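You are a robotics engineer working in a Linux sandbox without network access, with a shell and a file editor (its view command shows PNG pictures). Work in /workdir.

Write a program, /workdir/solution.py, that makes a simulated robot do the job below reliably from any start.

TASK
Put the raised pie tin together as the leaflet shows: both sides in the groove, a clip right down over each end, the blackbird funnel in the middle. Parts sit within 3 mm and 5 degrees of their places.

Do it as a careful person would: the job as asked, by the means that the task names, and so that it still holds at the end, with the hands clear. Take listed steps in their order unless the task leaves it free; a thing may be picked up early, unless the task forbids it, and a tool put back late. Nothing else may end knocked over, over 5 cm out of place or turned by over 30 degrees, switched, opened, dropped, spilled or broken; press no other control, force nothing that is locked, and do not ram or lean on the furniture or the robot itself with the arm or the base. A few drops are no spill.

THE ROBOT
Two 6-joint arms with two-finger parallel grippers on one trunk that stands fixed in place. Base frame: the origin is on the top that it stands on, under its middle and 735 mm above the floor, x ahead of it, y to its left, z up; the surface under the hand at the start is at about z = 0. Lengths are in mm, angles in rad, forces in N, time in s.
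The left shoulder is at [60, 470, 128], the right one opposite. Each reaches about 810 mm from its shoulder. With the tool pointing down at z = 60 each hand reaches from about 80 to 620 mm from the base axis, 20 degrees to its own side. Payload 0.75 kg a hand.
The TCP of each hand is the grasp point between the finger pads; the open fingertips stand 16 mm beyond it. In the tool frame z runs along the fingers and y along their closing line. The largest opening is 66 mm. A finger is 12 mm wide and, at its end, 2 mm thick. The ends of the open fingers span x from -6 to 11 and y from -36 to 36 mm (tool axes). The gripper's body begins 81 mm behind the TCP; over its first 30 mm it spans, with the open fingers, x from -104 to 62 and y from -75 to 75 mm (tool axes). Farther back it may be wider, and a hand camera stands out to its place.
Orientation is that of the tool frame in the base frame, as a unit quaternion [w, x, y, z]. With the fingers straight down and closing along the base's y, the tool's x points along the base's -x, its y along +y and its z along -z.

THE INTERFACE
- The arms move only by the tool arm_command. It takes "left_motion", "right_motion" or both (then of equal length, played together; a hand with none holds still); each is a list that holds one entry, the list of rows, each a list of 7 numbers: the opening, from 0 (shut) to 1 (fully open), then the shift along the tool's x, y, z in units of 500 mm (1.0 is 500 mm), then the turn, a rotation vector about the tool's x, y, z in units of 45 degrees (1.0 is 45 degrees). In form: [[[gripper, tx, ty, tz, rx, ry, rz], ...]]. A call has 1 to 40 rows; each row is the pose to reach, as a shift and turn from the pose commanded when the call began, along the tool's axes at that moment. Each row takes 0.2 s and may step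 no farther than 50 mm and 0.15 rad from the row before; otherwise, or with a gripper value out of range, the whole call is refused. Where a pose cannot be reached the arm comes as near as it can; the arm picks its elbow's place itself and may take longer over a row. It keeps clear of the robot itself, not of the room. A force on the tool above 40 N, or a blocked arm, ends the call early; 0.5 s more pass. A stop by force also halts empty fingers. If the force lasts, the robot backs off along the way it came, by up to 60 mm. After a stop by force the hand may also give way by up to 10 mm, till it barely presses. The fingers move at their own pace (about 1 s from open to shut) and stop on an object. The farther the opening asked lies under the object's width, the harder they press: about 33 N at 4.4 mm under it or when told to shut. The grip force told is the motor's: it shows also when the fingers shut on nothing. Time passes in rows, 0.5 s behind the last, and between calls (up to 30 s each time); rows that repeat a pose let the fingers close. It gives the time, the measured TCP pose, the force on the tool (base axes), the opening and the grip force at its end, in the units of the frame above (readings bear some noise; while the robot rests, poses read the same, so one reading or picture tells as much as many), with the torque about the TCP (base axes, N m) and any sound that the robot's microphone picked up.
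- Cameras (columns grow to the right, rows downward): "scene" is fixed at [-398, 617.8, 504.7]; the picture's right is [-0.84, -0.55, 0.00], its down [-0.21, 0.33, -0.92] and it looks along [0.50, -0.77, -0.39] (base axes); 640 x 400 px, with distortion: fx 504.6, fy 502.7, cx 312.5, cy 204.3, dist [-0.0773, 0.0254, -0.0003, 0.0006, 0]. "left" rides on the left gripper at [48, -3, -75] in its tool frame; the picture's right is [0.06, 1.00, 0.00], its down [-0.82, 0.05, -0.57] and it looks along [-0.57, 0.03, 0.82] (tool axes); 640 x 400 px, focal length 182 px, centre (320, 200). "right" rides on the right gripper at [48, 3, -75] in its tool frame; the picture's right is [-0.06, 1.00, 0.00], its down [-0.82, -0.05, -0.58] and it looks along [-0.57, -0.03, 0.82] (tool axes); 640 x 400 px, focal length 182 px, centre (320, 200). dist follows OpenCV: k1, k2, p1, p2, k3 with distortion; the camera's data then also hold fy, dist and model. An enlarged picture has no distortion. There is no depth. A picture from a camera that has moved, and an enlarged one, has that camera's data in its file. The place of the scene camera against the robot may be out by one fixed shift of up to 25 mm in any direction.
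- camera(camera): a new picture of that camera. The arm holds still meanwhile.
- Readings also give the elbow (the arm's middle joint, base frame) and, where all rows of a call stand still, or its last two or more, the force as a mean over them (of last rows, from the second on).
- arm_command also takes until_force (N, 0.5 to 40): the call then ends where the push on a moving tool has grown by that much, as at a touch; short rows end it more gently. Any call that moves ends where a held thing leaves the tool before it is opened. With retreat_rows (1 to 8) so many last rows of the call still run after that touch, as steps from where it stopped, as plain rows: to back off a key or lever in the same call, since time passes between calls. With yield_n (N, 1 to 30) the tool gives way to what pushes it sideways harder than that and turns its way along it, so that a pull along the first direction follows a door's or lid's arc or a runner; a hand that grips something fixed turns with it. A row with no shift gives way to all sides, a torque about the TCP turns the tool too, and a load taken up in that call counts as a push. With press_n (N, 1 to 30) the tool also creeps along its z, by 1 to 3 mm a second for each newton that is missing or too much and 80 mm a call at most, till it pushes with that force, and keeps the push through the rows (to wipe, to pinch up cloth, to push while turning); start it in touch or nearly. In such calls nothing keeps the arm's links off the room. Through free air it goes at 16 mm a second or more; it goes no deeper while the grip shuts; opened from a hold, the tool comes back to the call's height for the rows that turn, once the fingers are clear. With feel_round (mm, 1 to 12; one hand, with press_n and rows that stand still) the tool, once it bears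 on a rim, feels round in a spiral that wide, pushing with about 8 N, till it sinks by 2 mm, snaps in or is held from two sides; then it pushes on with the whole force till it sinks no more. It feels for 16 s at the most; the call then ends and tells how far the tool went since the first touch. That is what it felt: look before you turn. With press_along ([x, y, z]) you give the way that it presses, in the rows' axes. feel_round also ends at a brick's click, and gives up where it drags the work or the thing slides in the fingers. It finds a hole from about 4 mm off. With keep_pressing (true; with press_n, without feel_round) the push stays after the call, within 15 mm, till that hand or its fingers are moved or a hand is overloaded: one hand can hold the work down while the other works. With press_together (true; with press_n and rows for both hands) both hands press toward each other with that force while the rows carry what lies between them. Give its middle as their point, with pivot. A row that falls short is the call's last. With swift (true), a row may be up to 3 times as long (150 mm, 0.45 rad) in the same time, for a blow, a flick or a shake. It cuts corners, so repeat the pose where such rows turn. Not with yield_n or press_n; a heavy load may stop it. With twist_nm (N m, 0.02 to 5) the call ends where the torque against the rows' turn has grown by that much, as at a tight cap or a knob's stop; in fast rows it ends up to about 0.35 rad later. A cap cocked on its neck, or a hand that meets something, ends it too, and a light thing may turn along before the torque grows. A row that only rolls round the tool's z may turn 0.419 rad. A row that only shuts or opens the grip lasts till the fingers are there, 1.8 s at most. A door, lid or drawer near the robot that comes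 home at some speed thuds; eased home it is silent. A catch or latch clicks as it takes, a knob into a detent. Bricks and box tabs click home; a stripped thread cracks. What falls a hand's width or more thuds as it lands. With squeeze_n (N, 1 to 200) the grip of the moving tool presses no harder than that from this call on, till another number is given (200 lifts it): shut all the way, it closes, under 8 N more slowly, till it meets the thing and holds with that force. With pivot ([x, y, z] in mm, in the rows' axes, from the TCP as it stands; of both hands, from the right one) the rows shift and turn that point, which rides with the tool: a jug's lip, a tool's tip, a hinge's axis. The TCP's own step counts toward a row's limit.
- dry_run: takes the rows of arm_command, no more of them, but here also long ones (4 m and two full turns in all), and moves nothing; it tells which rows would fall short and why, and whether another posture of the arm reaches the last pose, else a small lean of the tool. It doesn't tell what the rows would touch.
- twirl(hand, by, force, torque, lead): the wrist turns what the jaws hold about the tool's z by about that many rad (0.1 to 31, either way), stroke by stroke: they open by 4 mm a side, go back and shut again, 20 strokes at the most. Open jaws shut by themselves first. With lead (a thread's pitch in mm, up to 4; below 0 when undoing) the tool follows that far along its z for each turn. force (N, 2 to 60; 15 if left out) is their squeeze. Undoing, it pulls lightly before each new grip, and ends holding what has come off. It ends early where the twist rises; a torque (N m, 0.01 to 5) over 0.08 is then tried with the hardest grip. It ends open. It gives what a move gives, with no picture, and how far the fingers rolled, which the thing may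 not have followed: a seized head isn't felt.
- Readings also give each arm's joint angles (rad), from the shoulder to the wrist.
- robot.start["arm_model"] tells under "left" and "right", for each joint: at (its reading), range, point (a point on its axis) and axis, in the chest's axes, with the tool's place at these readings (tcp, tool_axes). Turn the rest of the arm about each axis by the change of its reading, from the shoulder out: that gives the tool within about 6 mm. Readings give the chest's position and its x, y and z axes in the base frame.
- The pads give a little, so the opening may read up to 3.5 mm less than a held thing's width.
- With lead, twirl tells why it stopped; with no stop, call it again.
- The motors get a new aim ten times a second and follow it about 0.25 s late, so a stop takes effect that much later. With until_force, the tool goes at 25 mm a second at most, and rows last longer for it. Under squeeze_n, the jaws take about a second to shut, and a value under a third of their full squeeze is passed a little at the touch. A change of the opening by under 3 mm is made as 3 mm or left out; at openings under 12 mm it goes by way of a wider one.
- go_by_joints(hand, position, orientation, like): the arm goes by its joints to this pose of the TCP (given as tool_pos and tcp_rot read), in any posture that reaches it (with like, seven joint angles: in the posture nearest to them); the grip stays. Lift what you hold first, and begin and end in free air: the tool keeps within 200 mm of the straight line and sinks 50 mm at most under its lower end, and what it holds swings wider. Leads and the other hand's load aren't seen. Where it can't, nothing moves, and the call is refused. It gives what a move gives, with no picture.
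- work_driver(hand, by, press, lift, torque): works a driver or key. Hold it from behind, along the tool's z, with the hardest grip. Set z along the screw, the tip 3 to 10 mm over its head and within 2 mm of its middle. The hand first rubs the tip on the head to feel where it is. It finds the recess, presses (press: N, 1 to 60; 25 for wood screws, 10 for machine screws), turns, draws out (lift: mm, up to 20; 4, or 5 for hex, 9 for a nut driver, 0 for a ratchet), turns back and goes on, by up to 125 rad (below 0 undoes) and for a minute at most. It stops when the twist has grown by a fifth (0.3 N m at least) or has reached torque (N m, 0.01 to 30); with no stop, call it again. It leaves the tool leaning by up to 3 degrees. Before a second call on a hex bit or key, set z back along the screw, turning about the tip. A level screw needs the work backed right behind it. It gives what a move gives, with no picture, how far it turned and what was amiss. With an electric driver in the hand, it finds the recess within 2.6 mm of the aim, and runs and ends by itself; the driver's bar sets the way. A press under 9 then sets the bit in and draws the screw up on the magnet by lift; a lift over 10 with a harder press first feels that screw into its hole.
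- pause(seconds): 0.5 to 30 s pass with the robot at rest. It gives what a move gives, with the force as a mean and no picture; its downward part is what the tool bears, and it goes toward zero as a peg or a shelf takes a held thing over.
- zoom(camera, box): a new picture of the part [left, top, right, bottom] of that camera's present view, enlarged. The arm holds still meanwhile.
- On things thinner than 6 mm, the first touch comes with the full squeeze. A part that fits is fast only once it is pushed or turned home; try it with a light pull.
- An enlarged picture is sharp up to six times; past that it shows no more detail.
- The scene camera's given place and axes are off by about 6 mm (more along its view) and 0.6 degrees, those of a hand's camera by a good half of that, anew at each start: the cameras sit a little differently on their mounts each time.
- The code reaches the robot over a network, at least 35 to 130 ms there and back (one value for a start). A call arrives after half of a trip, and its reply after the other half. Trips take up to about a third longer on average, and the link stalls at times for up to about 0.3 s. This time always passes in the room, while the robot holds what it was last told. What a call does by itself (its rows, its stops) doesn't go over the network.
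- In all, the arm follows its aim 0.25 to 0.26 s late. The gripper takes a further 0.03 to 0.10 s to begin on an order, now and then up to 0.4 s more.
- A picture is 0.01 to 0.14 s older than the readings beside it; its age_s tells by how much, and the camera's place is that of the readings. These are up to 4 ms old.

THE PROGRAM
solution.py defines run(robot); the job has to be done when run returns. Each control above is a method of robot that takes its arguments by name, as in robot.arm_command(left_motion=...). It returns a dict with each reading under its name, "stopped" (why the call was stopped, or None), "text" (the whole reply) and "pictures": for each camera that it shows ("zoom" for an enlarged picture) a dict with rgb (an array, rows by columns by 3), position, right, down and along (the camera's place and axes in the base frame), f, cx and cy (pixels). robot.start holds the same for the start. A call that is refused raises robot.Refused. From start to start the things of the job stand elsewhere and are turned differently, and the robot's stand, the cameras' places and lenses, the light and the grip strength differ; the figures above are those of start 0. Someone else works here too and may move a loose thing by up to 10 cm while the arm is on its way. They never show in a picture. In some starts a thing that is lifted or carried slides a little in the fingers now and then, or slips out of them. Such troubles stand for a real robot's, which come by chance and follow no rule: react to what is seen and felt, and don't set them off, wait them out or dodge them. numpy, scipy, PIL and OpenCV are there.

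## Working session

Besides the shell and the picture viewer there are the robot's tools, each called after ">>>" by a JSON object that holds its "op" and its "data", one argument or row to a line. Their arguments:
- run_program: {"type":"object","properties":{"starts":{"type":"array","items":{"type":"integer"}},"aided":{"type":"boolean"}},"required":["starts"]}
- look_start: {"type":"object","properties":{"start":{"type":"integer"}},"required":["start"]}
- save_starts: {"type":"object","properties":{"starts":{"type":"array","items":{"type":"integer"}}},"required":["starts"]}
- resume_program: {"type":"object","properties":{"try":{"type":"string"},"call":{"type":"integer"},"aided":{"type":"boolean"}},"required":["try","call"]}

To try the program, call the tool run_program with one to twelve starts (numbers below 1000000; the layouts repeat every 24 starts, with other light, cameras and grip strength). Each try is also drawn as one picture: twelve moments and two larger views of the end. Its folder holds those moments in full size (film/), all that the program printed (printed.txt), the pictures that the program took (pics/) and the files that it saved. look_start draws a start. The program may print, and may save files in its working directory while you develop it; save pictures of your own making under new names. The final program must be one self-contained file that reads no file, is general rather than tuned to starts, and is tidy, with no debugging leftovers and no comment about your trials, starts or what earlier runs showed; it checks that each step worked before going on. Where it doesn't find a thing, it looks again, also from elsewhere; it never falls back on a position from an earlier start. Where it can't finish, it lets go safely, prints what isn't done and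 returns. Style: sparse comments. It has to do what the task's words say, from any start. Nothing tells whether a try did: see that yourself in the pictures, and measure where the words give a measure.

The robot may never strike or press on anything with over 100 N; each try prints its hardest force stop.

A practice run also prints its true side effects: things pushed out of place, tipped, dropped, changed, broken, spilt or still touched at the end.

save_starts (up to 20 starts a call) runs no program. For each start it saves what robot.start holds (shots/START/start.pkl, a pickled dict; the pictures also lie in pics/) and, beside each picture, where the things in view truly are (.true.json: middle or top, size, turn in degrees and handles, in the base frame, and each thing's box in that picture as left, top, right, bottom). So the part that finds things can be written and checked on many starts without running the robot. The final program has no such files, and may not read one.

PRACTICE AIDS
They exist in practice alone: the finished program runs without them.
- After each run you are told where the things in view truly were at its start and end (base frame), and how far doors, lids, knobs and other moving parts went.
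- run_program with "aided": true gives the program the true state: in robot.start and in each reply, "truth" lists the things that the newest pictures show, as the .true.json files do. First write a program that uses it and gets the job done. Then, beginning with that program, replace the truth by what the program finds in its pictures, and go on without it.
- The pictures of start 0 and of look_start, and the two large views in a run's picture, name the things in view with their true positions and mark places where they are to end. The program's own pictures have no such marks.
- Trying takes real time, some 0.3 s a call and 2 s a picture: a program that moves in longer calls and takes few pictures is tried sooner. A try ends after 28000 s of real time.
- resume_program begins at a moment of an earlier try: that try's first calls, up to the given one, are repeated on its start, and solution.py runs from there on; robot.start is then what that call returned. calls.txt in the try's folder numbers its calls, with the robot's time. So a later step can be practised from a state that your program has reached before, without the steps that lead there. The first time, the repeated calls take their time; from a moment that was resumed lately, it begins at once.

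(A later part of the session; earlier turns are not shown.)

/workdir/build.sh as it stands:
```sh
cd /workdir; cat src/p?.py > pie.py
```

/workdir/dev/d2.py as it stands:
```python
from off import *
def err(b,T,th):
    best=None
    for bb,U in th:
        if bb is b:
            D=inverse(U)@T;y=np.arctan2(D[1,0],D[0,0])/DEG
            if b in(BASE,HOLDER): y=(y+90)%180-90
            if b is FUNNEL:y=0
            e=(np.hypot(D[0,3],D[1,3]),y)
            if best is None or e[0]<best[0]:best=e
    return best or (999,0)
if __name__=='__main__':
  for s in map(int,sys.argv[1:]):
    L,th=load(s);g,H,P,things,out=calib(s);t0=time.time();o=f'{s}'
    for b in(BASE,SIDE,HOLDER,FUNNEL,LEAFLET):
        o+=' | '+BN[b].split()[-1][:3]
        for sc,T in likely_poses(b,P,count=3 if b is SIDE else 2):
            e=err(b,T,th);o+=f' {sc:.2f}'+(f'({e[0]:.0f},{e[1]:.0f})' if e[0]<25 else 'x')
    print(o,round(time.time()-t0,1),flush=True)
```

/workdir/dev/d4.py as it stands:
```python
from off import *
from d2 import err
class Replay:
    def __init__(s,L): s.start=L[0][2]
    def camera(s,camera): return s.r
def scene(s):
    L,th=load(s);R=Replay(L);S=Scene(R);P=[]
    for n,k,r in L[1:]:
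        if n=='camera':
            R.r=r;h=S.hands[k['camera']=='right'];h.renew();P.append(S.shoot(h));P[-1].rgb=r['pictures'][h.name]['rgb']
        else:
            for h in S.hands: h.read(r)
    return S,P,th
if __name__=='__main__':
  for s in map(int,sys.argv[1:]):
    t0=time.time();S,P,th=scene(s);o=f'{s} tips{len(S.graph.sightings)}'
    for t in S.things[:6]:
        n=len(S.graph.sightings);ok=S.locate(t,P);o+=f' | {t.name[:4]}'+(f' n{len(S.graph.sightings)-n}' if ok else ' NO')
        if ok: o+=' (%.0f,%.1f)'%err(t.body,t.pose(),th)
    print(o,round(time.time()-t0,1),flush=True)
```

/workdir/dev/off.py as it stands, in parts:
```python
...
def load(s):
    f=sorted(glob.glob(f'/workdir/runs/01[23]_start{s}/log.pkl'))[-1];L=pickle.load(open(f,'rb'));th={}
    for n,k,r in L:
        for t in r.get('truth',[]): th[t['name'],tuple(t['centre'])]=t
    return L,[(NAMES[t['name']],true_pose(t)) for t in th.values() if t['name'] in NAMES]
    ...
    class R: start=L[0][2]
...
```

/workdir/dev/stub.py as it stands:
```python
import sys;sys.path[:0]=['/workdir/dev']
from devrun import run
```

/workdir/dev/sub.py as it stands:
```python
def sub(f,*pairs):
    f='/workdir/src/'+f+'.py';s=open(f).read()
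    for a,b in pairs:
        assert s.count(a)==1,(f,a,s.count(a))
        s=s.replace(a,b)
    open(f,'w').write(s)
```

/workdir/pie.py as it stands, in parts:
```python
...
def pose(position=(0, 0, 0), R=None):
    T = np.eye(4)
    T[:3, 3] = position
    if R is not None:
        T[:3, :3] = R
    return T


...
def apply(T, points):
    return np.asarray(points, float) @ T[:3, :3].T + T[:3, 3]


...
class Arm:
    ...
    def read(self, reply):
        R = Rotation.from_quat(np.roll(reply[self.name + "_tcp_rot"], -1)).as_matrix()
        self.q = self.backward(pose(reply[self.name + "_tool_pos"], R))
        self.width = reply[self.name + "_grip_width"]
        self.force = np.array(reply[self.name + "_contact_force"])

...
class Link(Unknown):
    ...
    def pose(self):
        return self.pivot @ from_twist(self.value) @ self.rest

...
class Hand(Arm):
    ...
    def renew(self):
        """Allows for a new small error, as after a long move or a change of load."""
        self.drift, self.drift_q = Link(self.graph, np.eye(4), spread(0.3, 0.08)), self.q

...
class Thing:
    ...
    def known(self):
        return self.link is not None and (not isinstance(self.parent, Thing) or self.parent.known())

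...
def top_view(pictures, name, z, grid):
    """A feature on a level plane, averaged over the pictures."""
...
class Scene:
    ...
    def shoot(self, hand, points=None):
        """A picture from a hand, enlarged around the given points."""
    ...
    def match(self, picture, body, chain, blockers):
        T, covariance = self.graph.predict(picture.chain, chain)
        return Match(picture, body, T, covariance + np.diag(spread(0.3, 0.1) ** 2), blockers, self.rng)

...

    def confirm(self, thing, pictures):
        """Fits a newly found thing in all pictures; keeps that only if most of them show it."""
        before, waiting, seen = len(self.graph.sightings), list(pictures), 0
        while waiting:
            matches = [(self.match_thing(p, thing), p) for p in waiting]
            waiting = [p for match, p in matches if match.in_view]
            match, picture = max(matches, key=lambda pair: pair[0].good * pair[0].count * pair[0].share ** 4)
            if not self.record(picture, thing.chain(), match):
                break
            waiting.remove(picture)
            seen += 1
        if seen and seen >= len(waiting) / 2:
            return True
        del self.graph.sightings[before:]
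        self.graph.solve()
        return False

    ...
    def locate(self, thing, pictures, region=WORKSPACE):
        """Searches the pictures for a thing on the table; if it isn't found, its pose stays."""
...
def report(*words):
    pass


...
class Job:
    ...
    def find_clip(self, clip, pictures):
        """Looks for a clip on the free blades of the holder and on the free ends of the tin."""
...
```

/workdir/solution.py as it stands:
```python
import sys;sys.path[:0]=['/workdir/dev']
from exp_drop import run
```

```bash
cd /workdir && cat src/p8.py
```

```text
# ---------------------------------------------------------------- the job

SURVEY = [((280, 260, 275), 0, -4), ((220, 110, 265), 80, -4), ((240, 260, 275), 0, 14), ((185, 290, 265), 10, 31)]
STEPS = [(FUNNEL, "the funnel"), (SIDE, "the first side"), (SIDE, "the second side"),
         (CLIP, "the first clip"), (CLIP, "the second clip")]
ALLOWED = 3.0, 5.0


def report(*words):
    pass


def holds(hand, thing):
    least, most = HANDLING[thing.body].widths
    return least < hand.width < most


def near(A, B, shift, turning):
    return distance(A, B) < shift and np.linalg.norm(turn_vector(A[:3, :3].T @ B[:3, :3])) < turning * DEG


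def corners(thing):
    return apply(thing.pose(), thing.body.corners)


class Job:
    def __init__(self, robot):
        self.scene = Scene(robot)
        self.seated, self.tried = {}, []
        self.worker, self.goal, self.misses = None, None, 0

    # -------- moving

    def go(self, hand, path, pace=1.0, **options):
        reason = "no way there" if path is None else hand.follow(path, pace, **options)
        if hand.held and not holds(hand, hand.held):
            raise Trouble(f"the {hand.held.name} slipped out")
        if reason:
            raise Trouble(f"the {hand.name} hand stopped: {reason}")

    def park(self, hand):
        if np.abs(hand.q - home(hand)).max() > 0.1 and not hand.held:
            self.go(hand, Space(self.scene, hand).route(home(hand)))

    def travel(self, hand, T):
        goal = hand.joints(T)
        if goal is None:
            raise Trouble(f"out of the {hand.name} hand's reach")
        self.park(self.scene.other(hand))
        space, thing = Space(self.scene, hand), hand.held
        path = space.carry(goal) if thing else space.route(goal)
        if not thing or path is None:
            return self.go(hand, path)
        for leg in np.array_split(path, 1 + len(path) // 5):
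            width = hand.width
            self.go(hand, leg, 0.7)
            if abs(hand.width - width) > 1:
                if not self.look(hand, [thing], None)[thing]:
                    self.give_up_on(thing)
                raise Trouble(f"the {thing.name} has slid in the fingers")

    def glide(self, hand, T, pace=0.5, give=2, **options):
        path, other = straight(hand, hand.tool(), T, give), self.scene.other(hand)
        if path and min(gap(hand.bodies(q)[:6], other.bodies()[:6]) for q in path) < 28:
            self.park(other)
        self.go(hand, path, pace, **options)

    def settle(self, hand, T, points, tolerance):
        """Corrects the tool till points that ride with it are where they belong; the joints stick a little."""
        for k in range(10):
            miss = (apply(hand.tool(), points) - apply(T, points)) * [1, 1, 0.6]
            if np.linalg.norm(miss, axis=1).max() < tolerance * (1 + k / 5):
                report('   settle', k, miss.round(1).tolist())
                return
            self.glide(hand, T, 0.3)
        hand.rest()
        raise Trouble(f"the {hand.name} hand doesn't come to its place")

    def press(self, hand, T, push, step):
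        """Brings the tool down to T in steps, with at most that push; returns the way that is left."""
        idle = min(hand.force[2], 6)
        for _ in range(25 + int(distance(hand.tool(), T) / step)):
            miss = T[:3, 3] - hand.tool()[:3, 3]
            left = -miss[2]
            report('   down', (-miss).round(1), hand.force)
            if left < 0.2 or hand.force[2] - idle > (push if left > 2 else 5):
                break
            if hand.nudge([*(0.6 * miss[:2]).clip(-1.5, 1.5), -np.clip(left, 1, step)]):
                break
        left = hand.tool()[2, 3] - T[2, 3]
        hand.rest()
        if not holds(hand, hand.held):
            raise Trouble(f"the {hand.held.name} slipped out")
        return left

    def withdraw(self, hand):
        """Draws a hand out from among the things, with what it holds unless that is seated."""
        thing = hand.held
        if thing in self.seated:
            self.release(hand, self.scene.base, self.seated[thing])
        elif thing and holds(hand, thing):
            rise = HANDLING[thing.body].clear - corners(thing)[:, 2].min()
            if rise > 2:
                self.glide(hand, raised(hand.tool(), rise), 0.3, 8, free=False)
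            return
        elif thing:
            hand.held = None
            thing.lose()
        if distance(backed(hand.tool()), hand.tool()) > 5:
            self.glide(hand, hand.tool() @ pose(-3 * Z), 0.2, 3, free=False)
            self.glide(hand, backed(hand.tool()), 0.4, 15)
        if hand.opening < FULL_OPENING:
            hand.grip(FULL_OPENING)

    # -------- looking

    def survey(self, wander):
        """Pictures from above the table, from viewpoints that are scattered by wander."""
        scene, pictures = self.scene, []
        for views in (SURVEY[:1], SURVEY[1:]):
            for hand in scene.hands:
                for position, yaw, pitch in [] if hand.held else views:
                    x, y, z, turning, leaning = wander * scene.rng.uniform(-1, 1, 5) * [50, 60, 25, 40, 10]
                    goal = stance(hand, np.add(position, [x, y, z]), yaw + turning, pitch + leaning)
                    space = Space(scene, hand)
                    if hand.joints(hand.tool(goal)) is not None and space.clearance(goal) > 15:
                        if (path := space.route(goal, gaps=[TRAVEL_GAP])) is not None:
                            self.go(hand, path)
                            pictures.append(scene.shoot(hand))
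        return pictures

    def search(self):
        """Finds whatever isn't known to be somewhere."""
        scene = self.scene
        for wander in (0, 0.7, 1):
            missing = [thing for thing in scene.things if thing.link is None]
            if not set(missing) - {scene.leaflet}:
                return
            pictures = self.survey(wander)
            for thing in missing:
                if thing.body is not CLIP:
                    scene.locate(thing, pictures)
                elif scene.holder.known() and scene.base.known():
                    self.find_clip(thing, pictures)
            if scene.base in missing and scene.base.known() and len(pictures) > 6:
                scene.room[:, 1] = room_edge(pictures, -1), room_edge(pictures, 1)
            report('   searched', scene.room[:, 1], len(pictures), [(t.name, t.known()) for t in missing])
        for thing in scene.things:
            if thing.link is None and thing is not scene.leaflet:
                raise Trouble(f"can't find the {thing.name}")

    def find_clip(self, clip, pictures):
        """Looks for a clip on the free blades of the holder and on the free ends of the tin."""
        scene = self.scene
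        for parent, poses in [*resting_places(scene, clip, []), *((scene.base, poses) for poses in self.free_places(CLIP))]:
            for height, play in ((0, 0.5), (8, 5), (22, 5)):
                clip.put(parent, raised(poses[0], height), (1 + play / 2, 0.5, play), 0.5 + play / 2)
                head = apply(clip.pose(), 61 * Z)
                if top_view(pictures, "yellow", head[2], head[None, None, :2]) > 0 and scene.confirm(clip, pictures):
                    if parent is scene.base:
                        self.seated[clip] = poses[0]
                    return
        clip.lose()

    def look(self, hand, things, focus, earlier=None):
        picture, earlier = self.scene.shoot(hand, focus), [] if earlier is None else earlier
        seen = {thing: self.scene.sight(picture, thing, earlier) for thing in self.scene.things if thing in things}
        earlier.append(picture)
        report('   look', hand.name, round(picture.f), *(f"{t.name}:{s}" for t, s in seen.items()))
        return seen

    def measure(self, hand, origin, thing, points, tolerance):
        """Looks from the hand, then from the other one, till the thing's points are known well enough."""
        scene, helper, used, pictures = self.scene, self.scene.other(hand), [], []
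        verdicts = {t: [] for t in (thing, origin) if isinstance(t, Thing)}
        things = [thing] + [t.parent for t in verdicts if isinstance(t.parent, Thing)] + list(verdicts)
        if scene.base in things:
            things += [t for t in self.seated if t.body is SIDE]
        things = list(dict.fromkeys(things))
        for k in range(6):
            focus = corners(thing)
            if origin is scene.base:
                around_it = np.linalg.norm((corners(origin) - thing.pose()[:3, 3])[:, :2], axis=1)
                focus = np.vstack([focus, corners(origin)[around_it < (65 if thing.body is CLIP else 200)]])
            if k:
                self.go(helper, plan_view(scene, helper, origin, thing, points, things, focus, used))
                used.append(helper.q)
            seen = self.look(helper if k else hand, things, focus, pictures)
            for t in verdicts:
                verdicts[t].append(seen[t])
            sigma = doubt(scene.graph.predict(origin.chain(), thing.chain())[1], points)
            report('   sigma', round(sigma, 2))
            unseen = [t for t in verdicts if True not in verdicts[t]]
            if not unseen and sigma < tolerance * (1 + k / 3):
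                return
            for t in unseen:
                if verdicts[t].count(False) >= (3 if t.parent else 2):
                    self.give_up_on(t)
        raise Trouble(f"can't make out the {thing.name}")

    def give_up_on(self, thing):
        if thing.parent is self.scene.holder:
            thing.parent.lose()
        if isinstance(thing.parent, Hand):
            thing.loosen(5, 5, np.clip(corners(thing)[:, 2].min(), 0, 30) if thing.body is FUNNEL else 0)
        else:
            thing.lose()
            self.seated.pop(thing, None)
        raise Trouble(f"the {thing.name} isn't where it was")

    # -------- taking

    def free_places(self, body):
        return [poses for poses in HANDLING[body].places if not any(P is Q for P in poses for Q in self.seated.values())]

    def plan(self, things, places):
        """The easiest transfer that leaves one for the other thing too; else one by way of a resting place."""
        scene, base = self.scene, self.scene.base.pose()
        plans = {(thing, k): plan_transfer(scene, thing, thing.pose(), [base @ T for T in poses], self.tried)
                 for thing in things for k, poses in enumerate(places)}

        def cost(key):
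            rest = [plan[0] for (thing, k), plan in plans.items() if thing is not key[0] and k != key[1]]
            return 1.1 * plans[key][0] + min(min(rest, default=0), 40)

        thing, k = min(plans, key=cost, default=(things[0], None))
        if plans and plans[thing, k][1]:
            return thing, *plans[thing, k][1:], (scene.base, places[k])
        for parent, poses in resting_places(scene, thing, [base @ T for poses in places for T in poses]):
            _, hand, grasp = plan_transfer(scene, thing, thing.pose(), [frame(parent) @ T for T in poses], self.tried)
            if hand:
                return thing, hand, grasp, (parent, poses)
        raise Trouble(f"no hand can move the {thing.name}")

    def approach(self, things, places):
        """Brings a hand over one of the things, till the plan fits what it sees there."""
        scene = self.scene
        for _ in range(4):
            thing, hand, grasp, self.goal = self.plan(things, places)
            report(thing.name, hand.name, grasp[:3, 3].round(), round(np.arcsin(grasp[2, 0]) / DEG), self.goal[0] and self.goal[0].name)
            planned = thing.pose(), scene.base.pose()
            self.tried.append((hand, grasp))
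            self.travel(hand, backed(planned[0] @ grasp))
            scene.review(scene.shoot(hand))
            report('   reviewed')
            if thing.body is FUNNEL and not scene.beak_known:
                scene.face_beak(scene.shoot(hand, corners(thing)))
            if all(near(A, B, 15, 8) for A, B in zip(planned, (thing.pose(), scene.base.pose()))):
                return hand, thing, grasp
            self.tried.pop()
        raise Trouble(f"the {thing.name} doesn't stay in its place")

    def pick(self, things, places):
        hand, thing, grasp = self.approach(things, places)
        handling = HANDLING[thing.body]
        self.measure(hand, hand, thing, grasp[None, :3, 3], 1.2)
        hand.grip(handling.approach)
        self.glide(hand, backed(thing.pose() @ grasp))
        way = distance(hand.tool(), thing.pose() @ grasp)
        for back in np.linspace(way, 6, 2 + int(way / 40))[1:]:
            self.glide(hand, thing.pose() @ grasp @ pose(-back * Z), until_force=25)
            if self.look(hand, [thing], corners(thing))[thing] is False and thing not in self.seated:
                self.give_up_on(thing)
        self.settle(hand, thing.pose() @ grasp, np.zeros((1, 3)), 1.0)
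        if not straight(hand, hand.tool(), raised(hand.tool(), handling.lift), 4):
            raise Trouble(f"the {hand.name} hand couldn't lift the {thing.name}")
        miss = to_twist(inverse(hand.tool()) @ thing.pose() @ grasp)
        hand.grip(0)
        report('   gripped', hand.width, miss.round(2))
        if not holds(hand, thing):
            hand.grip(handling.approach)
            raise Trouble(f"the grip missed the {thing.name}")
        hand.renew()
        hand.held, self.worker, self.misses = thing, hand, 0
        thing.put(hand, from_twist(miss * [1, 0, 1, 0, 1, 0]) @ inverse(grasp), 1.5, 2)
        return hand

    def lift(self, hand):
        thing = hand.held
        self.seated.pop(thing, None)
        self.glide(hand, raised(hand.tool(), HANDLING[thing.body].lift), 0.3, 5, free=False)
        self.look(hand, [thing], corners(thing))
        report('   lifted', hand.width, (thing.link.value / spread(1, 1)).round(1))

    # -------- placing

    def deliver(self, hand, onward=True):
        """Puts the load in its place, or else down where it can be taken anew."""
        scene, thing = self.scene, hand.held
        places = self.free_places(thing.body) if onward else []
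        direct = [self.goal] + [(scene.base, poses) for poses in places] if onward and self.misses < 2 else []
        self.misses += 1
        resting = resting_places(scene, thing, [scene.base.pose() @ T for poses in places for T in poses])
        for parent, poses in itertools.chain(direct, resting):
            place = plan_delivery(scene, hand, parent, poses)
            if place is not None and parent:
                self.insert(hand, parent, place)
                return self.seat(hand, parent, place)
            if place is not None:
                self.travel(hand, self.tool_for(hand, None, place, HANDLING[thing.body].hover))
                return self.set_down(hand)
        raise Trouble(f"there is nowhere to put the {thing.name}")

    def set_down(self, hand):
        """Lowers the load till something bears it and lets go; it has to be found anew."""
        thing = hand.held
        self.press(hand, raised(hand.tool(), -corners(thing)[:, 2].min() - 8), 8, 3)
        hand.grip(HANDLING[thing.body].release)
        hand.held = None
        thing.lose()
        self.withdraw(hand)

    def mouth(self, thing, parent, place):
        """Where a part has to enter: a clip goes by the flanges of the two sides."""
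        if thing.body is not CLIP or parent is not self.scene.base:
            return place @ pose(0.3 * Y * (thing.body is SIDE))
        offsets = [inverse(place) @ t.link.pose() @ inverse(P) @ place for t, P in self.seated.items() if t.body is SIDE]
        return place @ from_twist(np.mean([to_twist(T) for T in offsets], 0) * [0, 1, 0, 0, 0, 0.5])

    def tool_for(self, hand, parent, T, height=0.0):
        return frame(parent) @ raised(T, height) @ inverse(hand.held.link.pose())

    def insert(self, hand, parent, place):
        """Carries the load over its place, lines it up and starts it in."""
        thing, origin = hand.held, parent
        handling, entry, tolerance = HANDLING[thing.body], HANDLING[thing.body].entry, 0.6
        if thing.body is CLIP and parent is self.scene.base:
            origin, tolerance = next(t for t in self.seated if t.body is SIDE), 0.75

        def over(height):
            return self.tool_for(hand, parent, self.mouth(thing, parent, place), height)

        report('   deliver', parent.name, place[:3, 3].round())
        self.travel(hand, self.tool_for(hand, parent, handling.staging(place)))
        thing.loosen(1.0, 1.0)
        self.measure(hand, origin, thing, handling.points, tolerance)
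        report('   staged', hand.width, (thing.link.value / spread(1, 1)).round(1))
        if hand.tool()[2, 3] < over(entry + 12)[2, 3]:
            raise Trouble(f"the {thing.name} hangs too low")
        if handling.aside:
            self.glide(hand, self.tool_for(hand, parent, place @ pose(4 * Y), entry + 12), 0.3)
        self.glide(hand, over(entry + 4), 0.3)
        self.measure(hand, origin, thing, handling.points, tolerance)
        self.settle(hand, over(entry + 3), apply(thing.link.pose(), handling.points), 0.7)
        self.glide(hand, over(entry + 0.5), 0.15, free=False)
        if thing.body is CLIP:
            if self.press(hand, over(entry - 11), 12, 2.5) > 4:
                self.jammed(thing, parent)
            self.press(hand, self.tool_for(hand, parent, place, 24), 14, 4)
            self.shaken(thing, parent)
            self.measure(hand, parent, thing, thing.body.centre[None], 0.5)
            x, y, z = apply(inverse(parent.pose() @ place) @ thing.pose(), np.zeros(3))
            report('   midway', np.round([x, y, z], 1))
            if abs(x) > 5 or abs(y) > 5 or z > entry - 8:
                self.jammed(thing, parent)
            self.glide(hand, self.tool_for(hand, parent, place, min(z, 24) - 6), 0.15, free=False)

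    def seat(self, hand, parent, place):
        """Presses the load home and lets go of it."""
        thing = hand.held
        clip = thing.body is CLIP
        if clip and parent is self.scene.base:
            self.seated[thing] = place
        T = self.tool_for(hand, parent, place, -0.8) if clip else self.tool_for(hand, parent, self.mouth(thing, parent, place))
        left = self.press(hand, T, HANDLING[thing.body].push, 4 if clip else 2)
        report('   pressed', round(left, 1), self.offset(thing, parent, place))
        if left > 3 and not clip:
            self.jammed(thing, parent)
        self.release(hand, parent, place)
        self.withdraw(hand)

    def shaken(self, thing, parent):
        """Allows for what a touch may have moved."""
        parent.loosen(1.5, 1.0)
        for other, place in self.seated.items():
            if other.body is not FUNNEL and other is not thing:
                other.put(self.scene.base, place if other.body is SIDE else other.link.pose(), *HANDLING[other.body].play)
        if isinstance(thing.parent, Hand):
            thing.loosen(0.7, 0.7)

    def jammed(self, thing, parent):
        self.shaken(thing, parent)
        thing.loosen(2, 2)
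        raise Trouble(f"the {thing.name} doesn't go in")

    def release(self, hand, parent, place):
        thing, handling = hand.held, HANDLING[hand.held.body]
        T = inverse(parent.pose() @ place) @ thing.pose()
        x, y, z = apply(T, SLOT_DEPTH * Z) - SLOT_DEPTH * Z
        hand.grip(handling.release)
        hand.held = None
        hand.renew()
        upright = pose((x, y / 2, max(z, 0)), rot_z(heading(T)))
        thing.put(parent, place @ upright if thing.body is CLIP else place, *handling.play)
        if parent is self.scene.base:
            self.seated[thing] = place
        self.shaken(thing, parent)

    def offset(self, thing, parent, place):
        T = inverse(frame(parent) @ place) @ thing.pose()
        return np.r_[apply(T, thing.body.centre) - thing.body.centre, to_twist(T)[3:] / DEG].round(1)

    # -------- checking

    def sits(self, thing, shift, turning):
        middle = pose(thing.body.centre)
        return near(self.seated[thing] @ middle, thing.link.pose() @ middle, shift, turning)

    def inspect(self, thing):
        """Whether a seated part sits well; one that seems not to is measured more closely."""
        points = thing.body.centre + 25 * circle(4)
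        for tolerance in (0.8, 0.4):
            if thing.body is FUNNEL:
                self.look(self.worker, [thing], corners(thing))
            self.measure(self.worker, self.scene.base, thing, points, tolerance)
            report('   result', thing.name, self.offset(thing, self.scene.base, self.seated[thing]))
            if self.sits(thing, *HANDLING[thing.body].limits):
                return True
        return False

    def check(self, thing):
        """Seats a part again till it sits well."""
        for _ in range(2):
            if self.inspect(thing):
                return
            place = self.seated[thing]
            hand = self.pick([thing], [[place]])
            if thing.body is CLIP:
                self.reseat(hand, place)
            else:
                self.lift(hand)
                self.deliver(hand)
                if thing not in self.seated:
                    return
        if not self.inspect(thing) and not self.sits(thing, *ALLOWED):
            raise Trouble(f"the {thing.name} doesn't sit in its place")

    def reseat(self, hand, place):
        base, thing = self.scene.base, hand.held
        self.measure(hand, base, thing, thing.body.centre[None], 0.5)
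        height = (inverse(base.pose() @ place) @ thing.pose())[2, 3]
        self.glide(hand, self.tool_for(hand, base, place, max(height, 6)), 0.15, free=False)
        report('   raised', hand.force)
        self.shaken(thing, base)
        self.measure(hand, base, thing, thing.body.centre[None], 0.5)
        report('   midway', self.offset(thing, base, place), *(self.offset(t, base, P) for t, P in self.seated.items() if t.body is SIDE))
        self.seat(hand, base, place)

    # -------- the steps

    def fit(self, body, count):
        """Goes on with a step till so many parts of this kind are seated and checked."""
        for _ in range(5):
            self.search()
            kind = [thing for thing in self.scene.things if thing.kind is body]
            if sum(thing in self.seated for thing in kind) < count:
                hand = next((hand for hand in self.scene.hands if hand.held), None)
                if hand is None:
                    loose = [thing for thing in kind if thing.body in LYING] or [t for t in kind if t not in self.seated]
                    hand = self.pick(loose, self.free_places(loose[0].body))
                    self.lift(hand)
                self.deliver(hand)
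            if sum(thing in self.seated for thing in kind) >= count:
                newest = list(self.seated)[-1]
                self.check(newest)
                if newest in self.seated:
                    return self.tried.clear()
        raise Trouble("it doesn't get to its place")

    def check_all(self):
        """The second clip may have shifted the first one."""
        self.check(next(thing for thing in self.seated if thing.body is CLIP))

    def clear_hands(self):
        for hand in self.scene.hands:
            if hand.held and self.misses < 9:
                self.misses += 3
                self.deliver(hand, onward=False)
            elif hand.held:
                self.set_down(hand)
        for hand in self.scene.rng.permutation(self.scene.hands):
            self.park(hand)

    def attempt(self, name, action, *arguments):
        for _ in range(7):
            try:
                for hand in self.scene.hands:
                    self.withdraw(hand)
                action(*arguments)
                return True
            except (Trouble, self.scene.robot.Refused) as trouble:
                report('TROUBLE', trouble)
                print(f"{name}: {trouble}")
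        return False

    def assemble(self):
        for k, (body, name) in enumerate(STEPS):
            if not self.attempt(name, self.fit, body, sum(b is body for b, _ in STEPS[:k + 1])):
                print("Not done:", ", ".join(name for _, name in STEPS[k:]))
                break
        else:
            if not self.attempt("the whole tin", self.check_all) or len(self.seated) < len(STEPS):
                print("Not done: a part doesn't sit in its place")
        if not self.attempt("clearing the hands", self.clear_hands):
            print("Not done: the hands aren't clear")


def run(robot):
    Job(robot).assemble()
```

```bash
cd /workdir && cat dev/d26.py dev/d25.py dev/exp_drop.py dev/plan.json; ls runs | tail -30
```

```text
"""d26.py RUNS: first survey of each run -> are all things found; yellow at the clips' heads"""
from off import *
import pie,glob
from d4 import Replay
for d in sorted(sum((glob.glob(f'/workdir/runs/{a}') for a in sys.argv[1:]),[])):
    L=pickle.load(open(d+'/log.pkl','rb'));R=Replay(L);J=Job(R);S=J.scene;P=[]
    for n,k,r in L[1:18]:
        if n=='camera' and len(P)<8: R.r=r;h=S.hands[k['camera']=='right'];h.renew();P.append(S.shoot(h))
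        elif n!='zoom' and n!='camera':
            for h in S.hands: h.read(r)
    for t in S.things[:2]: S.locate(t,P)
    o=d.split('start')[-1]+':'
    for B in BLADES:
        for z in(61,66):
            head=apply(S.holder.pose()@B,z*Z);o+=' %.2f'%top_view(P,'yellow',head[2],head[None,None,:2])[0,0]
    for c in S.clips: J.find_clip(c,P);o+=' ok' if c.known() else ' NO'
    print(o,end=' | ',flush=True)
"""d25.py RUN:name ...: searches the survey after a drop"""
from off import *
import pie,glob
from d4 import Replay
np.set_printoptions(precision=2,suppress=True,linewidth=170)
ims=[]
for a in sys.argv[1:]:
    run,name=a.split(':');d=glob.glob(f'/workdir/runs/{run}')[0];L=pickle.load(open(d+'/log.pkl','rb'))
    tr=[l for l in open(d+'/trace.txt')]
    k0=[int(l.split()[0]) for l in tr if 'TROUBLE' in l and('drop' in l or 'slipped' in l)][0]
    R=Replay(L);J=Job(R);S=J.scene
    def pics(a,b):
        P=[]
        for n,k,r in L[a:b]:
            if n=='camera' and len(P)<8: R.r=r;h=S.hands[k['camera']=='right'];h.renew();P.append(S.shoot(h));P[-1].rgb=r['pictures'][h.name]['rgb'];P[-1].truth=r['truth']
            elif n!='zoom' and n!='camera':
                for h in S.hands: h.read(r)
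        return P
    P=pics(1,20)
    for t in S.things[:6]: S.locate(t,P)
    for c in S.clips: J.find_clip(c,P)
    P=pics(k0,k0+25);T={(e['name'],round(e['centre'][0]/9),round(e['centre'][1]/9)):e for p in P for e in p.truth}.values()
    for t in S.things:
        if t.known() and t.name in('side','funnel','clip'):
            c=apply(t.pose(),t.body.centre)
            if min(np.linalg.norm(c-e['centre']) for e in T if t.name in e['name'] and 'holder' not in e['name'])>14: t.lose()
    for t in S.things:
        if t.link is None and t.name=='clip': J.find_clip(t,P);print(a,'clip',t.parent and t.parent.name,t.link and t.pose()[:3,3].round())
        elif t.link is None and t.name!='leaflet':
            t0=time.time()
            for b in(t.kind,FALLEN[t.kind]): print('   scores',[(round(float(s),2),*X[:2,3].round().astype(int).tolist()) for s,X in likely_poses(LOOKS[b],P,WORKSPACE,count=3)])
            n=len(S.graph.sightings);S.locate(t,P)
            if t.link is None: print(a,t.name,'NOT FOUND',time.time()-t0);continue
            c=apply(t.pose(),(0,24.5,37.5) if t.name=='side' else (0,0,46));e=min((e for e in T if t.name in e['name']),key=lambda e:np.linalg.norm(c-e['centre']))
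            print(a,t.name,'lying' if t.body in LYING else 'upright','n',len(S.graph.sightings)-n,[f'{m.count}/{len(m.edges)}' for _,_,m in S.graph.sightings[n:]],c-e['centre'],round(tilt(t.pose())/DEG),e['tilt'],'x',round(np.arctan2(*t.pose()[1::-1,0])/DEG),e['yaw'])
            if t.body in LYING:
                try: print('   plan',J.plan([t],[])[1].name)
                except Trouble as x: print('  ',x)
"""Opens the grip during one carry, to practise the recovery. PLAN: start -> (kind, nth carry of it, share of the way)"""
import os,re,sys,json;sys.path[:0]=['/workdir/dev']
import devrun,pie,numpy as np
PLAN={int(k):v for k,v in json.load(open('/workdir/dev/plan.json')).items()}
def run(robot):
    key=[round(v,1) for v in robot.start['left_tool_pos']]
    m=re.search(r'start(\d+)',os.getcwd())
    if not m: print(os.getcwd());return
    kind,nth,share=PLAN[int(m.group(1))];state={'n':0}
    tr=pie.Job.travel
    def travel(job,hand,T):
        if hand.held and hand.held.name==kind:
            state['n']+=1
            if state['n']==nth:
                if share<0: job.misses=3;raise pie.Trouble('exp: put it down')
                job.park(job.scene.other(hand));path=pie.Space(job.scene,hand).carry(hand.joints(T));k=int(np.clip(share*len(path),1,len(path)-2))
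                hand.follow(path[:k],.7);hand.opening=hand.width+8;pie.report('exp: drop at',hand.held.pose()[:3,3].round());hand.follow(path[k:k+2],.7);hand.grip(0)
                raise pie.Trouble('exp: dropped')
        return tr(job,hand,T)
    pie.Job.travel=travel
    try: devrun.run(robot)
    finally: pie.Job.travel=tr
{"200":["funnel",1,0.3],"201":["funnel",1,0.6],"202":["funnel",1,0.85],"203":["funnel",1,1.0],
"204":["side",1,0.8],"205":["side",1,1.0],"206":["side",2,0.9],"207":["side",2,1.0],
"208":["clip",1,0.2],"209":["clip",1,0.6],"210":["clip",1,1.0],"211":["side",1,-1]}
023_start79
023_start80
023_start81
023_start82
024_start83
024_start84
024_start85
024_start86
024_start87
024_start88
024_start89
024_start90
024_start91
024_start92
024_start93
024_start94
025_start200
026_start201
026_start202
026_start203
026_start204
026_start205
026_start206
026_start207
026_start208
026_start209
026_start210
026_start211
r014_start2
rp
```

```bash
cd /workdir/dev && cat > /tmp/e.py <<'EOF'
from sub import sub
sub('p8',('''                head = apply(clip.pose(), 61 * Z)
                if top_view(pictures, "yellow", head[2], head[None, None, :2]) > 0 and scene.confirm(clip, pictures):
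''','''                if scene.confirm(clip, pictures, 0.75 if height else 0):
'''))
sub('p6',('''    def confirm(self, thing, pictures):
        """Fits a newly found thing in all pictures; keeps that only if most of them show it."""
        before, waiting, seen = len(self.graph.sightings), list(pictures), 0
''','''    def confirm(self, thing, pictures, best_share=0.0):
        """Fits a newly found thing in all pictures; keeps that only if most show it, and one that well."""
        before, waiting, shares = len(self.graph.sightings), list(pictures), []
'''),('''            seen += 1
        if seen and seen >= len(waiting) / 2:
''','''            shares.append(match.share)
        if max(shares, default=0) > best_share and len(shares) >= len(waiting) / 2:
'''))
EOF
python /tmp/e.py && sh ../build.sh && cat > d26.py <<'EOF'
"""d26.py RUNS: first survey of each run -> are all things found"""
from off import *
import pie,glob
from d4 import Replay
from multiprocessing import Pool
def one(d):
    L=pickle.load(open(d+'/log.pkl','rb'));R=Replay(L);J=Job(R);S=J.scene;P=[]
    for n,k,r in L[1:18]:
        if n=='camera' and len(P)<8: R.r=r;h=S.hands[k['camera']=='right'];h.renew();P.append(S.shoot(h))
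        elif n!='zoom' and n!='camera':
            for h in S.hands: h.read(r)
    for t in S.things[:2]: S.locate(t,P)
    o=d.split('start')[-1]+':'
    for c in S.clips:
        n=len(S.graph.sightings);J.find_clip(c,P);o+=' %d/%.2f'%(len(S.graph.sightings)-n,max([m.share for _,_,m in S.graph.sightings[n:]])) if c.known() else ' NO'
    return o
with Pool(4) as p: print(' | '.join(p.map(one,sorted(sum((glob.glob(f'/workdir/runs/{a}') for a in sys.argv[1:]),[])))))
EOF
nproc; time python d26.py '023*' '024*'; python d25.py '026_start210:clip' '026_start209:clip'
```

```text
2
71: 0.08 -0.29 0.83 0.78 ok ok | 72: -0.83 -0.83 -0.32 -0.21 NO NO | 73: 0.91 0.91 0.93 0.93 ok ok | 74: 0.25 0.78 0.39 0.83 ok ok | 75: -0.60 -0.83 0.16 -0.83 ok NO | 76: -0.83 -0.91 -0.78 -0.91 NO NO | 77: -0.34 -0.87 0.07 -0.53 ok NO | 78: -0.21 -0.21 0.10 0.58 ok ok | 79: 0.27 0.27 -0.83 -0.83 ok NO | 80: 0.00 0.00 0.59 0.54 ok ok | 81: 0.63 0.15 0.83 0.80 ok ok | 82: -0.16 0.16 -0.21 -0.38 ok NO | 83: 0.28 0.29 -0.11 0.13 ok ok | 84: 0.42 0.15 -0.41 -0.13 ok NO | 85: -0.53 -0.14 0.91 0.91 ok NO | 86: 0.27 0.83 0.69 -0.20 ok ok | 87: -0.22 -0.67 0.37 -0.83 ok NO | 88: 0.83 0.83 0.83 0.83 ok ok | 89: -0.17 0.33 0.33 0.30 ok ok | 90: 0.47 -0.71 -0.47 -0.78 ok NO | 91: 0.05 0.16 -0.02 0.65 ok ok | 92: 0.53 0.33 0.39 0.89 ok ok | 93: 0.38 0.52 -0.83 -0.83 ok NO | 94: -0.06 -0.04 0.49 -0.13 ok NO |    scores [(0.2, 183, -15), (0.09, 63, 456), (0.09, 555, -33)]
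   scores [(0.44, 210, -6), (0.44, 402, -45), (0.43, 36, -195)]
026_start210:clip side NOT FOUND 3.1127710342407227
   scores [(0.2, 183, -15), (0.09, 63, 456), (0.09, 555, -33)]
   scores [(0.44, 210, -6), (0.44, 402, -45), (0.43, 36, -195)]
026_start210:clip side NOT FOUND 2.9430532455444336
   scores [(0.66, 186, -18), (0.6, 63, -228), (0.44, 459, 99)]
   scores [(0.66, -18, 0), (0.58, 567, -135), (0.55, 183, -12)]
026_start210:clip funnel upright n 0 [] [ -3.  -3. -11.] 0 0 x 0 76.0
026_start210:clip clip None None
   scores [(0.5, 255, 60), (0.14, 513, -39), (0.09, 450, -78)]
   scores [(0.45, 129, -147), (0.43, 225, 39), (0.42, 501, 108)]
026_start209:clip side NOT FOUND 3.105648994445801
   scores [(0.5, 255, 60), (0.14, 513, -39), (0.09, 450, -78)]
   scores [(0.45, 129, -147), (0.43, 225, 39), (0.42, 501, 108)]
026_start209:clip side NOT FOUND 2.8929121494293213
   scores [(0.64, 126, -126), (0.63, 258, 72), (0.38, 645, 411)]
   scores [(0.64, -9, 3), (0.54, 258, 57), (0.49, 105, 384)]
026_start209:clip funnel upright n 0 [] [  4.  11. -11.] 0 0 x 36 87.0
026_start209:clip clip None NoneTraceback (most recent call last):
  File "/tmp/e.py", line 1, in <module>
    from sub import sub
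ModuleNotFoundError: No module named 'sub'

real	1m0.335s
user	0m58.055s
sys	0m1.878s
```

```bash
cd /workdir/dev && python - < /tmp/e.py && sh ../build.sh && cat > d26.py <<'EOF'
"""d26.py RUNS: first survey of each run -> are all things found"""
from off import *
import pie,glob
from d4 import Replay
from multiprocessing import Pool
def one(d):
    L=pickle.load(open(d+'/log.pkl','rb'));R=Replay(L);J=Job(R);S=J.scene;P=[]
    for n,k,r in L[1:18]:
        if n=='camera' and len(P)<8: R.r=r;h=S.hands[k['camera']=='right'];h.renew();P.append(S.shoot(h))
        elif n!='zoom' and n!='camera':
            for h in S.hands: h.read(r)
    for t in S.things[:2]: S.locate(t,P)
    o=d.split('start')[-1]+':'
    for c in S.clips:
        n=len(S.graph.sightings);J.find_clip(c,P);o+=' %d/%.2f'%(len(S.graph.sightings)-n,max([m.share for _,_,m in S.graph.sightings[n:]])) if c.known() else ' NO'
    return o
with Pool(2) as p: print(' | '.join(p.map(one,sorted(sum((glob.glob(f'/workdir/runs/{a}') for a in sys.argv[1:]),[])))))
EOF
time python d26.py '023*' '024*'; python d25.py '026_start210:clip' '026_start209:clip' | grep 'clip clip'
```

```text
71: 1/0.84 4/0.98 | 72: 1/0.91 1/0.90 | 73: 2/1.00 3/1.00 | 74: 5/1.00 3/1.00 | 75: 3/1.00 1/0.88 | 76: 3/1.00 2/0.83 | 77: 3/0.92 2/0.90 | 78: 2/0.98 3/0.93 | 79: 5/1.00 3/0.98 | 80: 5/0.96 5/1.00 | 81: 3/1.00 1/0.84 | 82: 4/1.00 3/0.86 | 83: 3/1.00 3/0.97 | 84: 3/0.89 2/0.95 | 85: 2/0.85 3/0.98 | 86: 1/0.95 1/0.88 | 87: 4/0.95 2/0.78 | 88: 1/0.89 1/0.92 | 89: 3/0.94 5/1.00 | 90: 4/1.00 2/1.00 | 91: 3/0.97 2/1.00 | 92: 2/1.00 2/1.00 | 93: 2/0.94 1/0.95 | 94: 3/1.00 3/0.98
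026_start210:clip clip None None
026_start209:clip clip None None
real	0m31.387s
user	0m58.613s
sys	0m1.829s
```

```bash
cd /workdir && cat > final.sh <<'EOF'
cd /workdir; sh build.sh; python - <<'PY'
import re
s=open('pie.py').read()
s=s.replace('def report(*words):\n    pass\n\n\n','')
s=re.sub(r'^ *report\(.*\n','',s,flags=re.M)
s,n=re.subn(r'    def offset\(self.*?\n\n','',s,flags=re.S);assert n==1
assert 'report' not in s
compile(s,'solution.py','exec')
open('solution.py','w').write(s)
print(len(s.splitlines()),'lines, longest',max(map(len,s.splitlines())))
PY
EOF
sh final.sh; python -m pyflakes solution.py 2>&1 | head; python -c "import solution"
```

```text
1910 lines, longest 128
python3.13: No module named pyflakes
```

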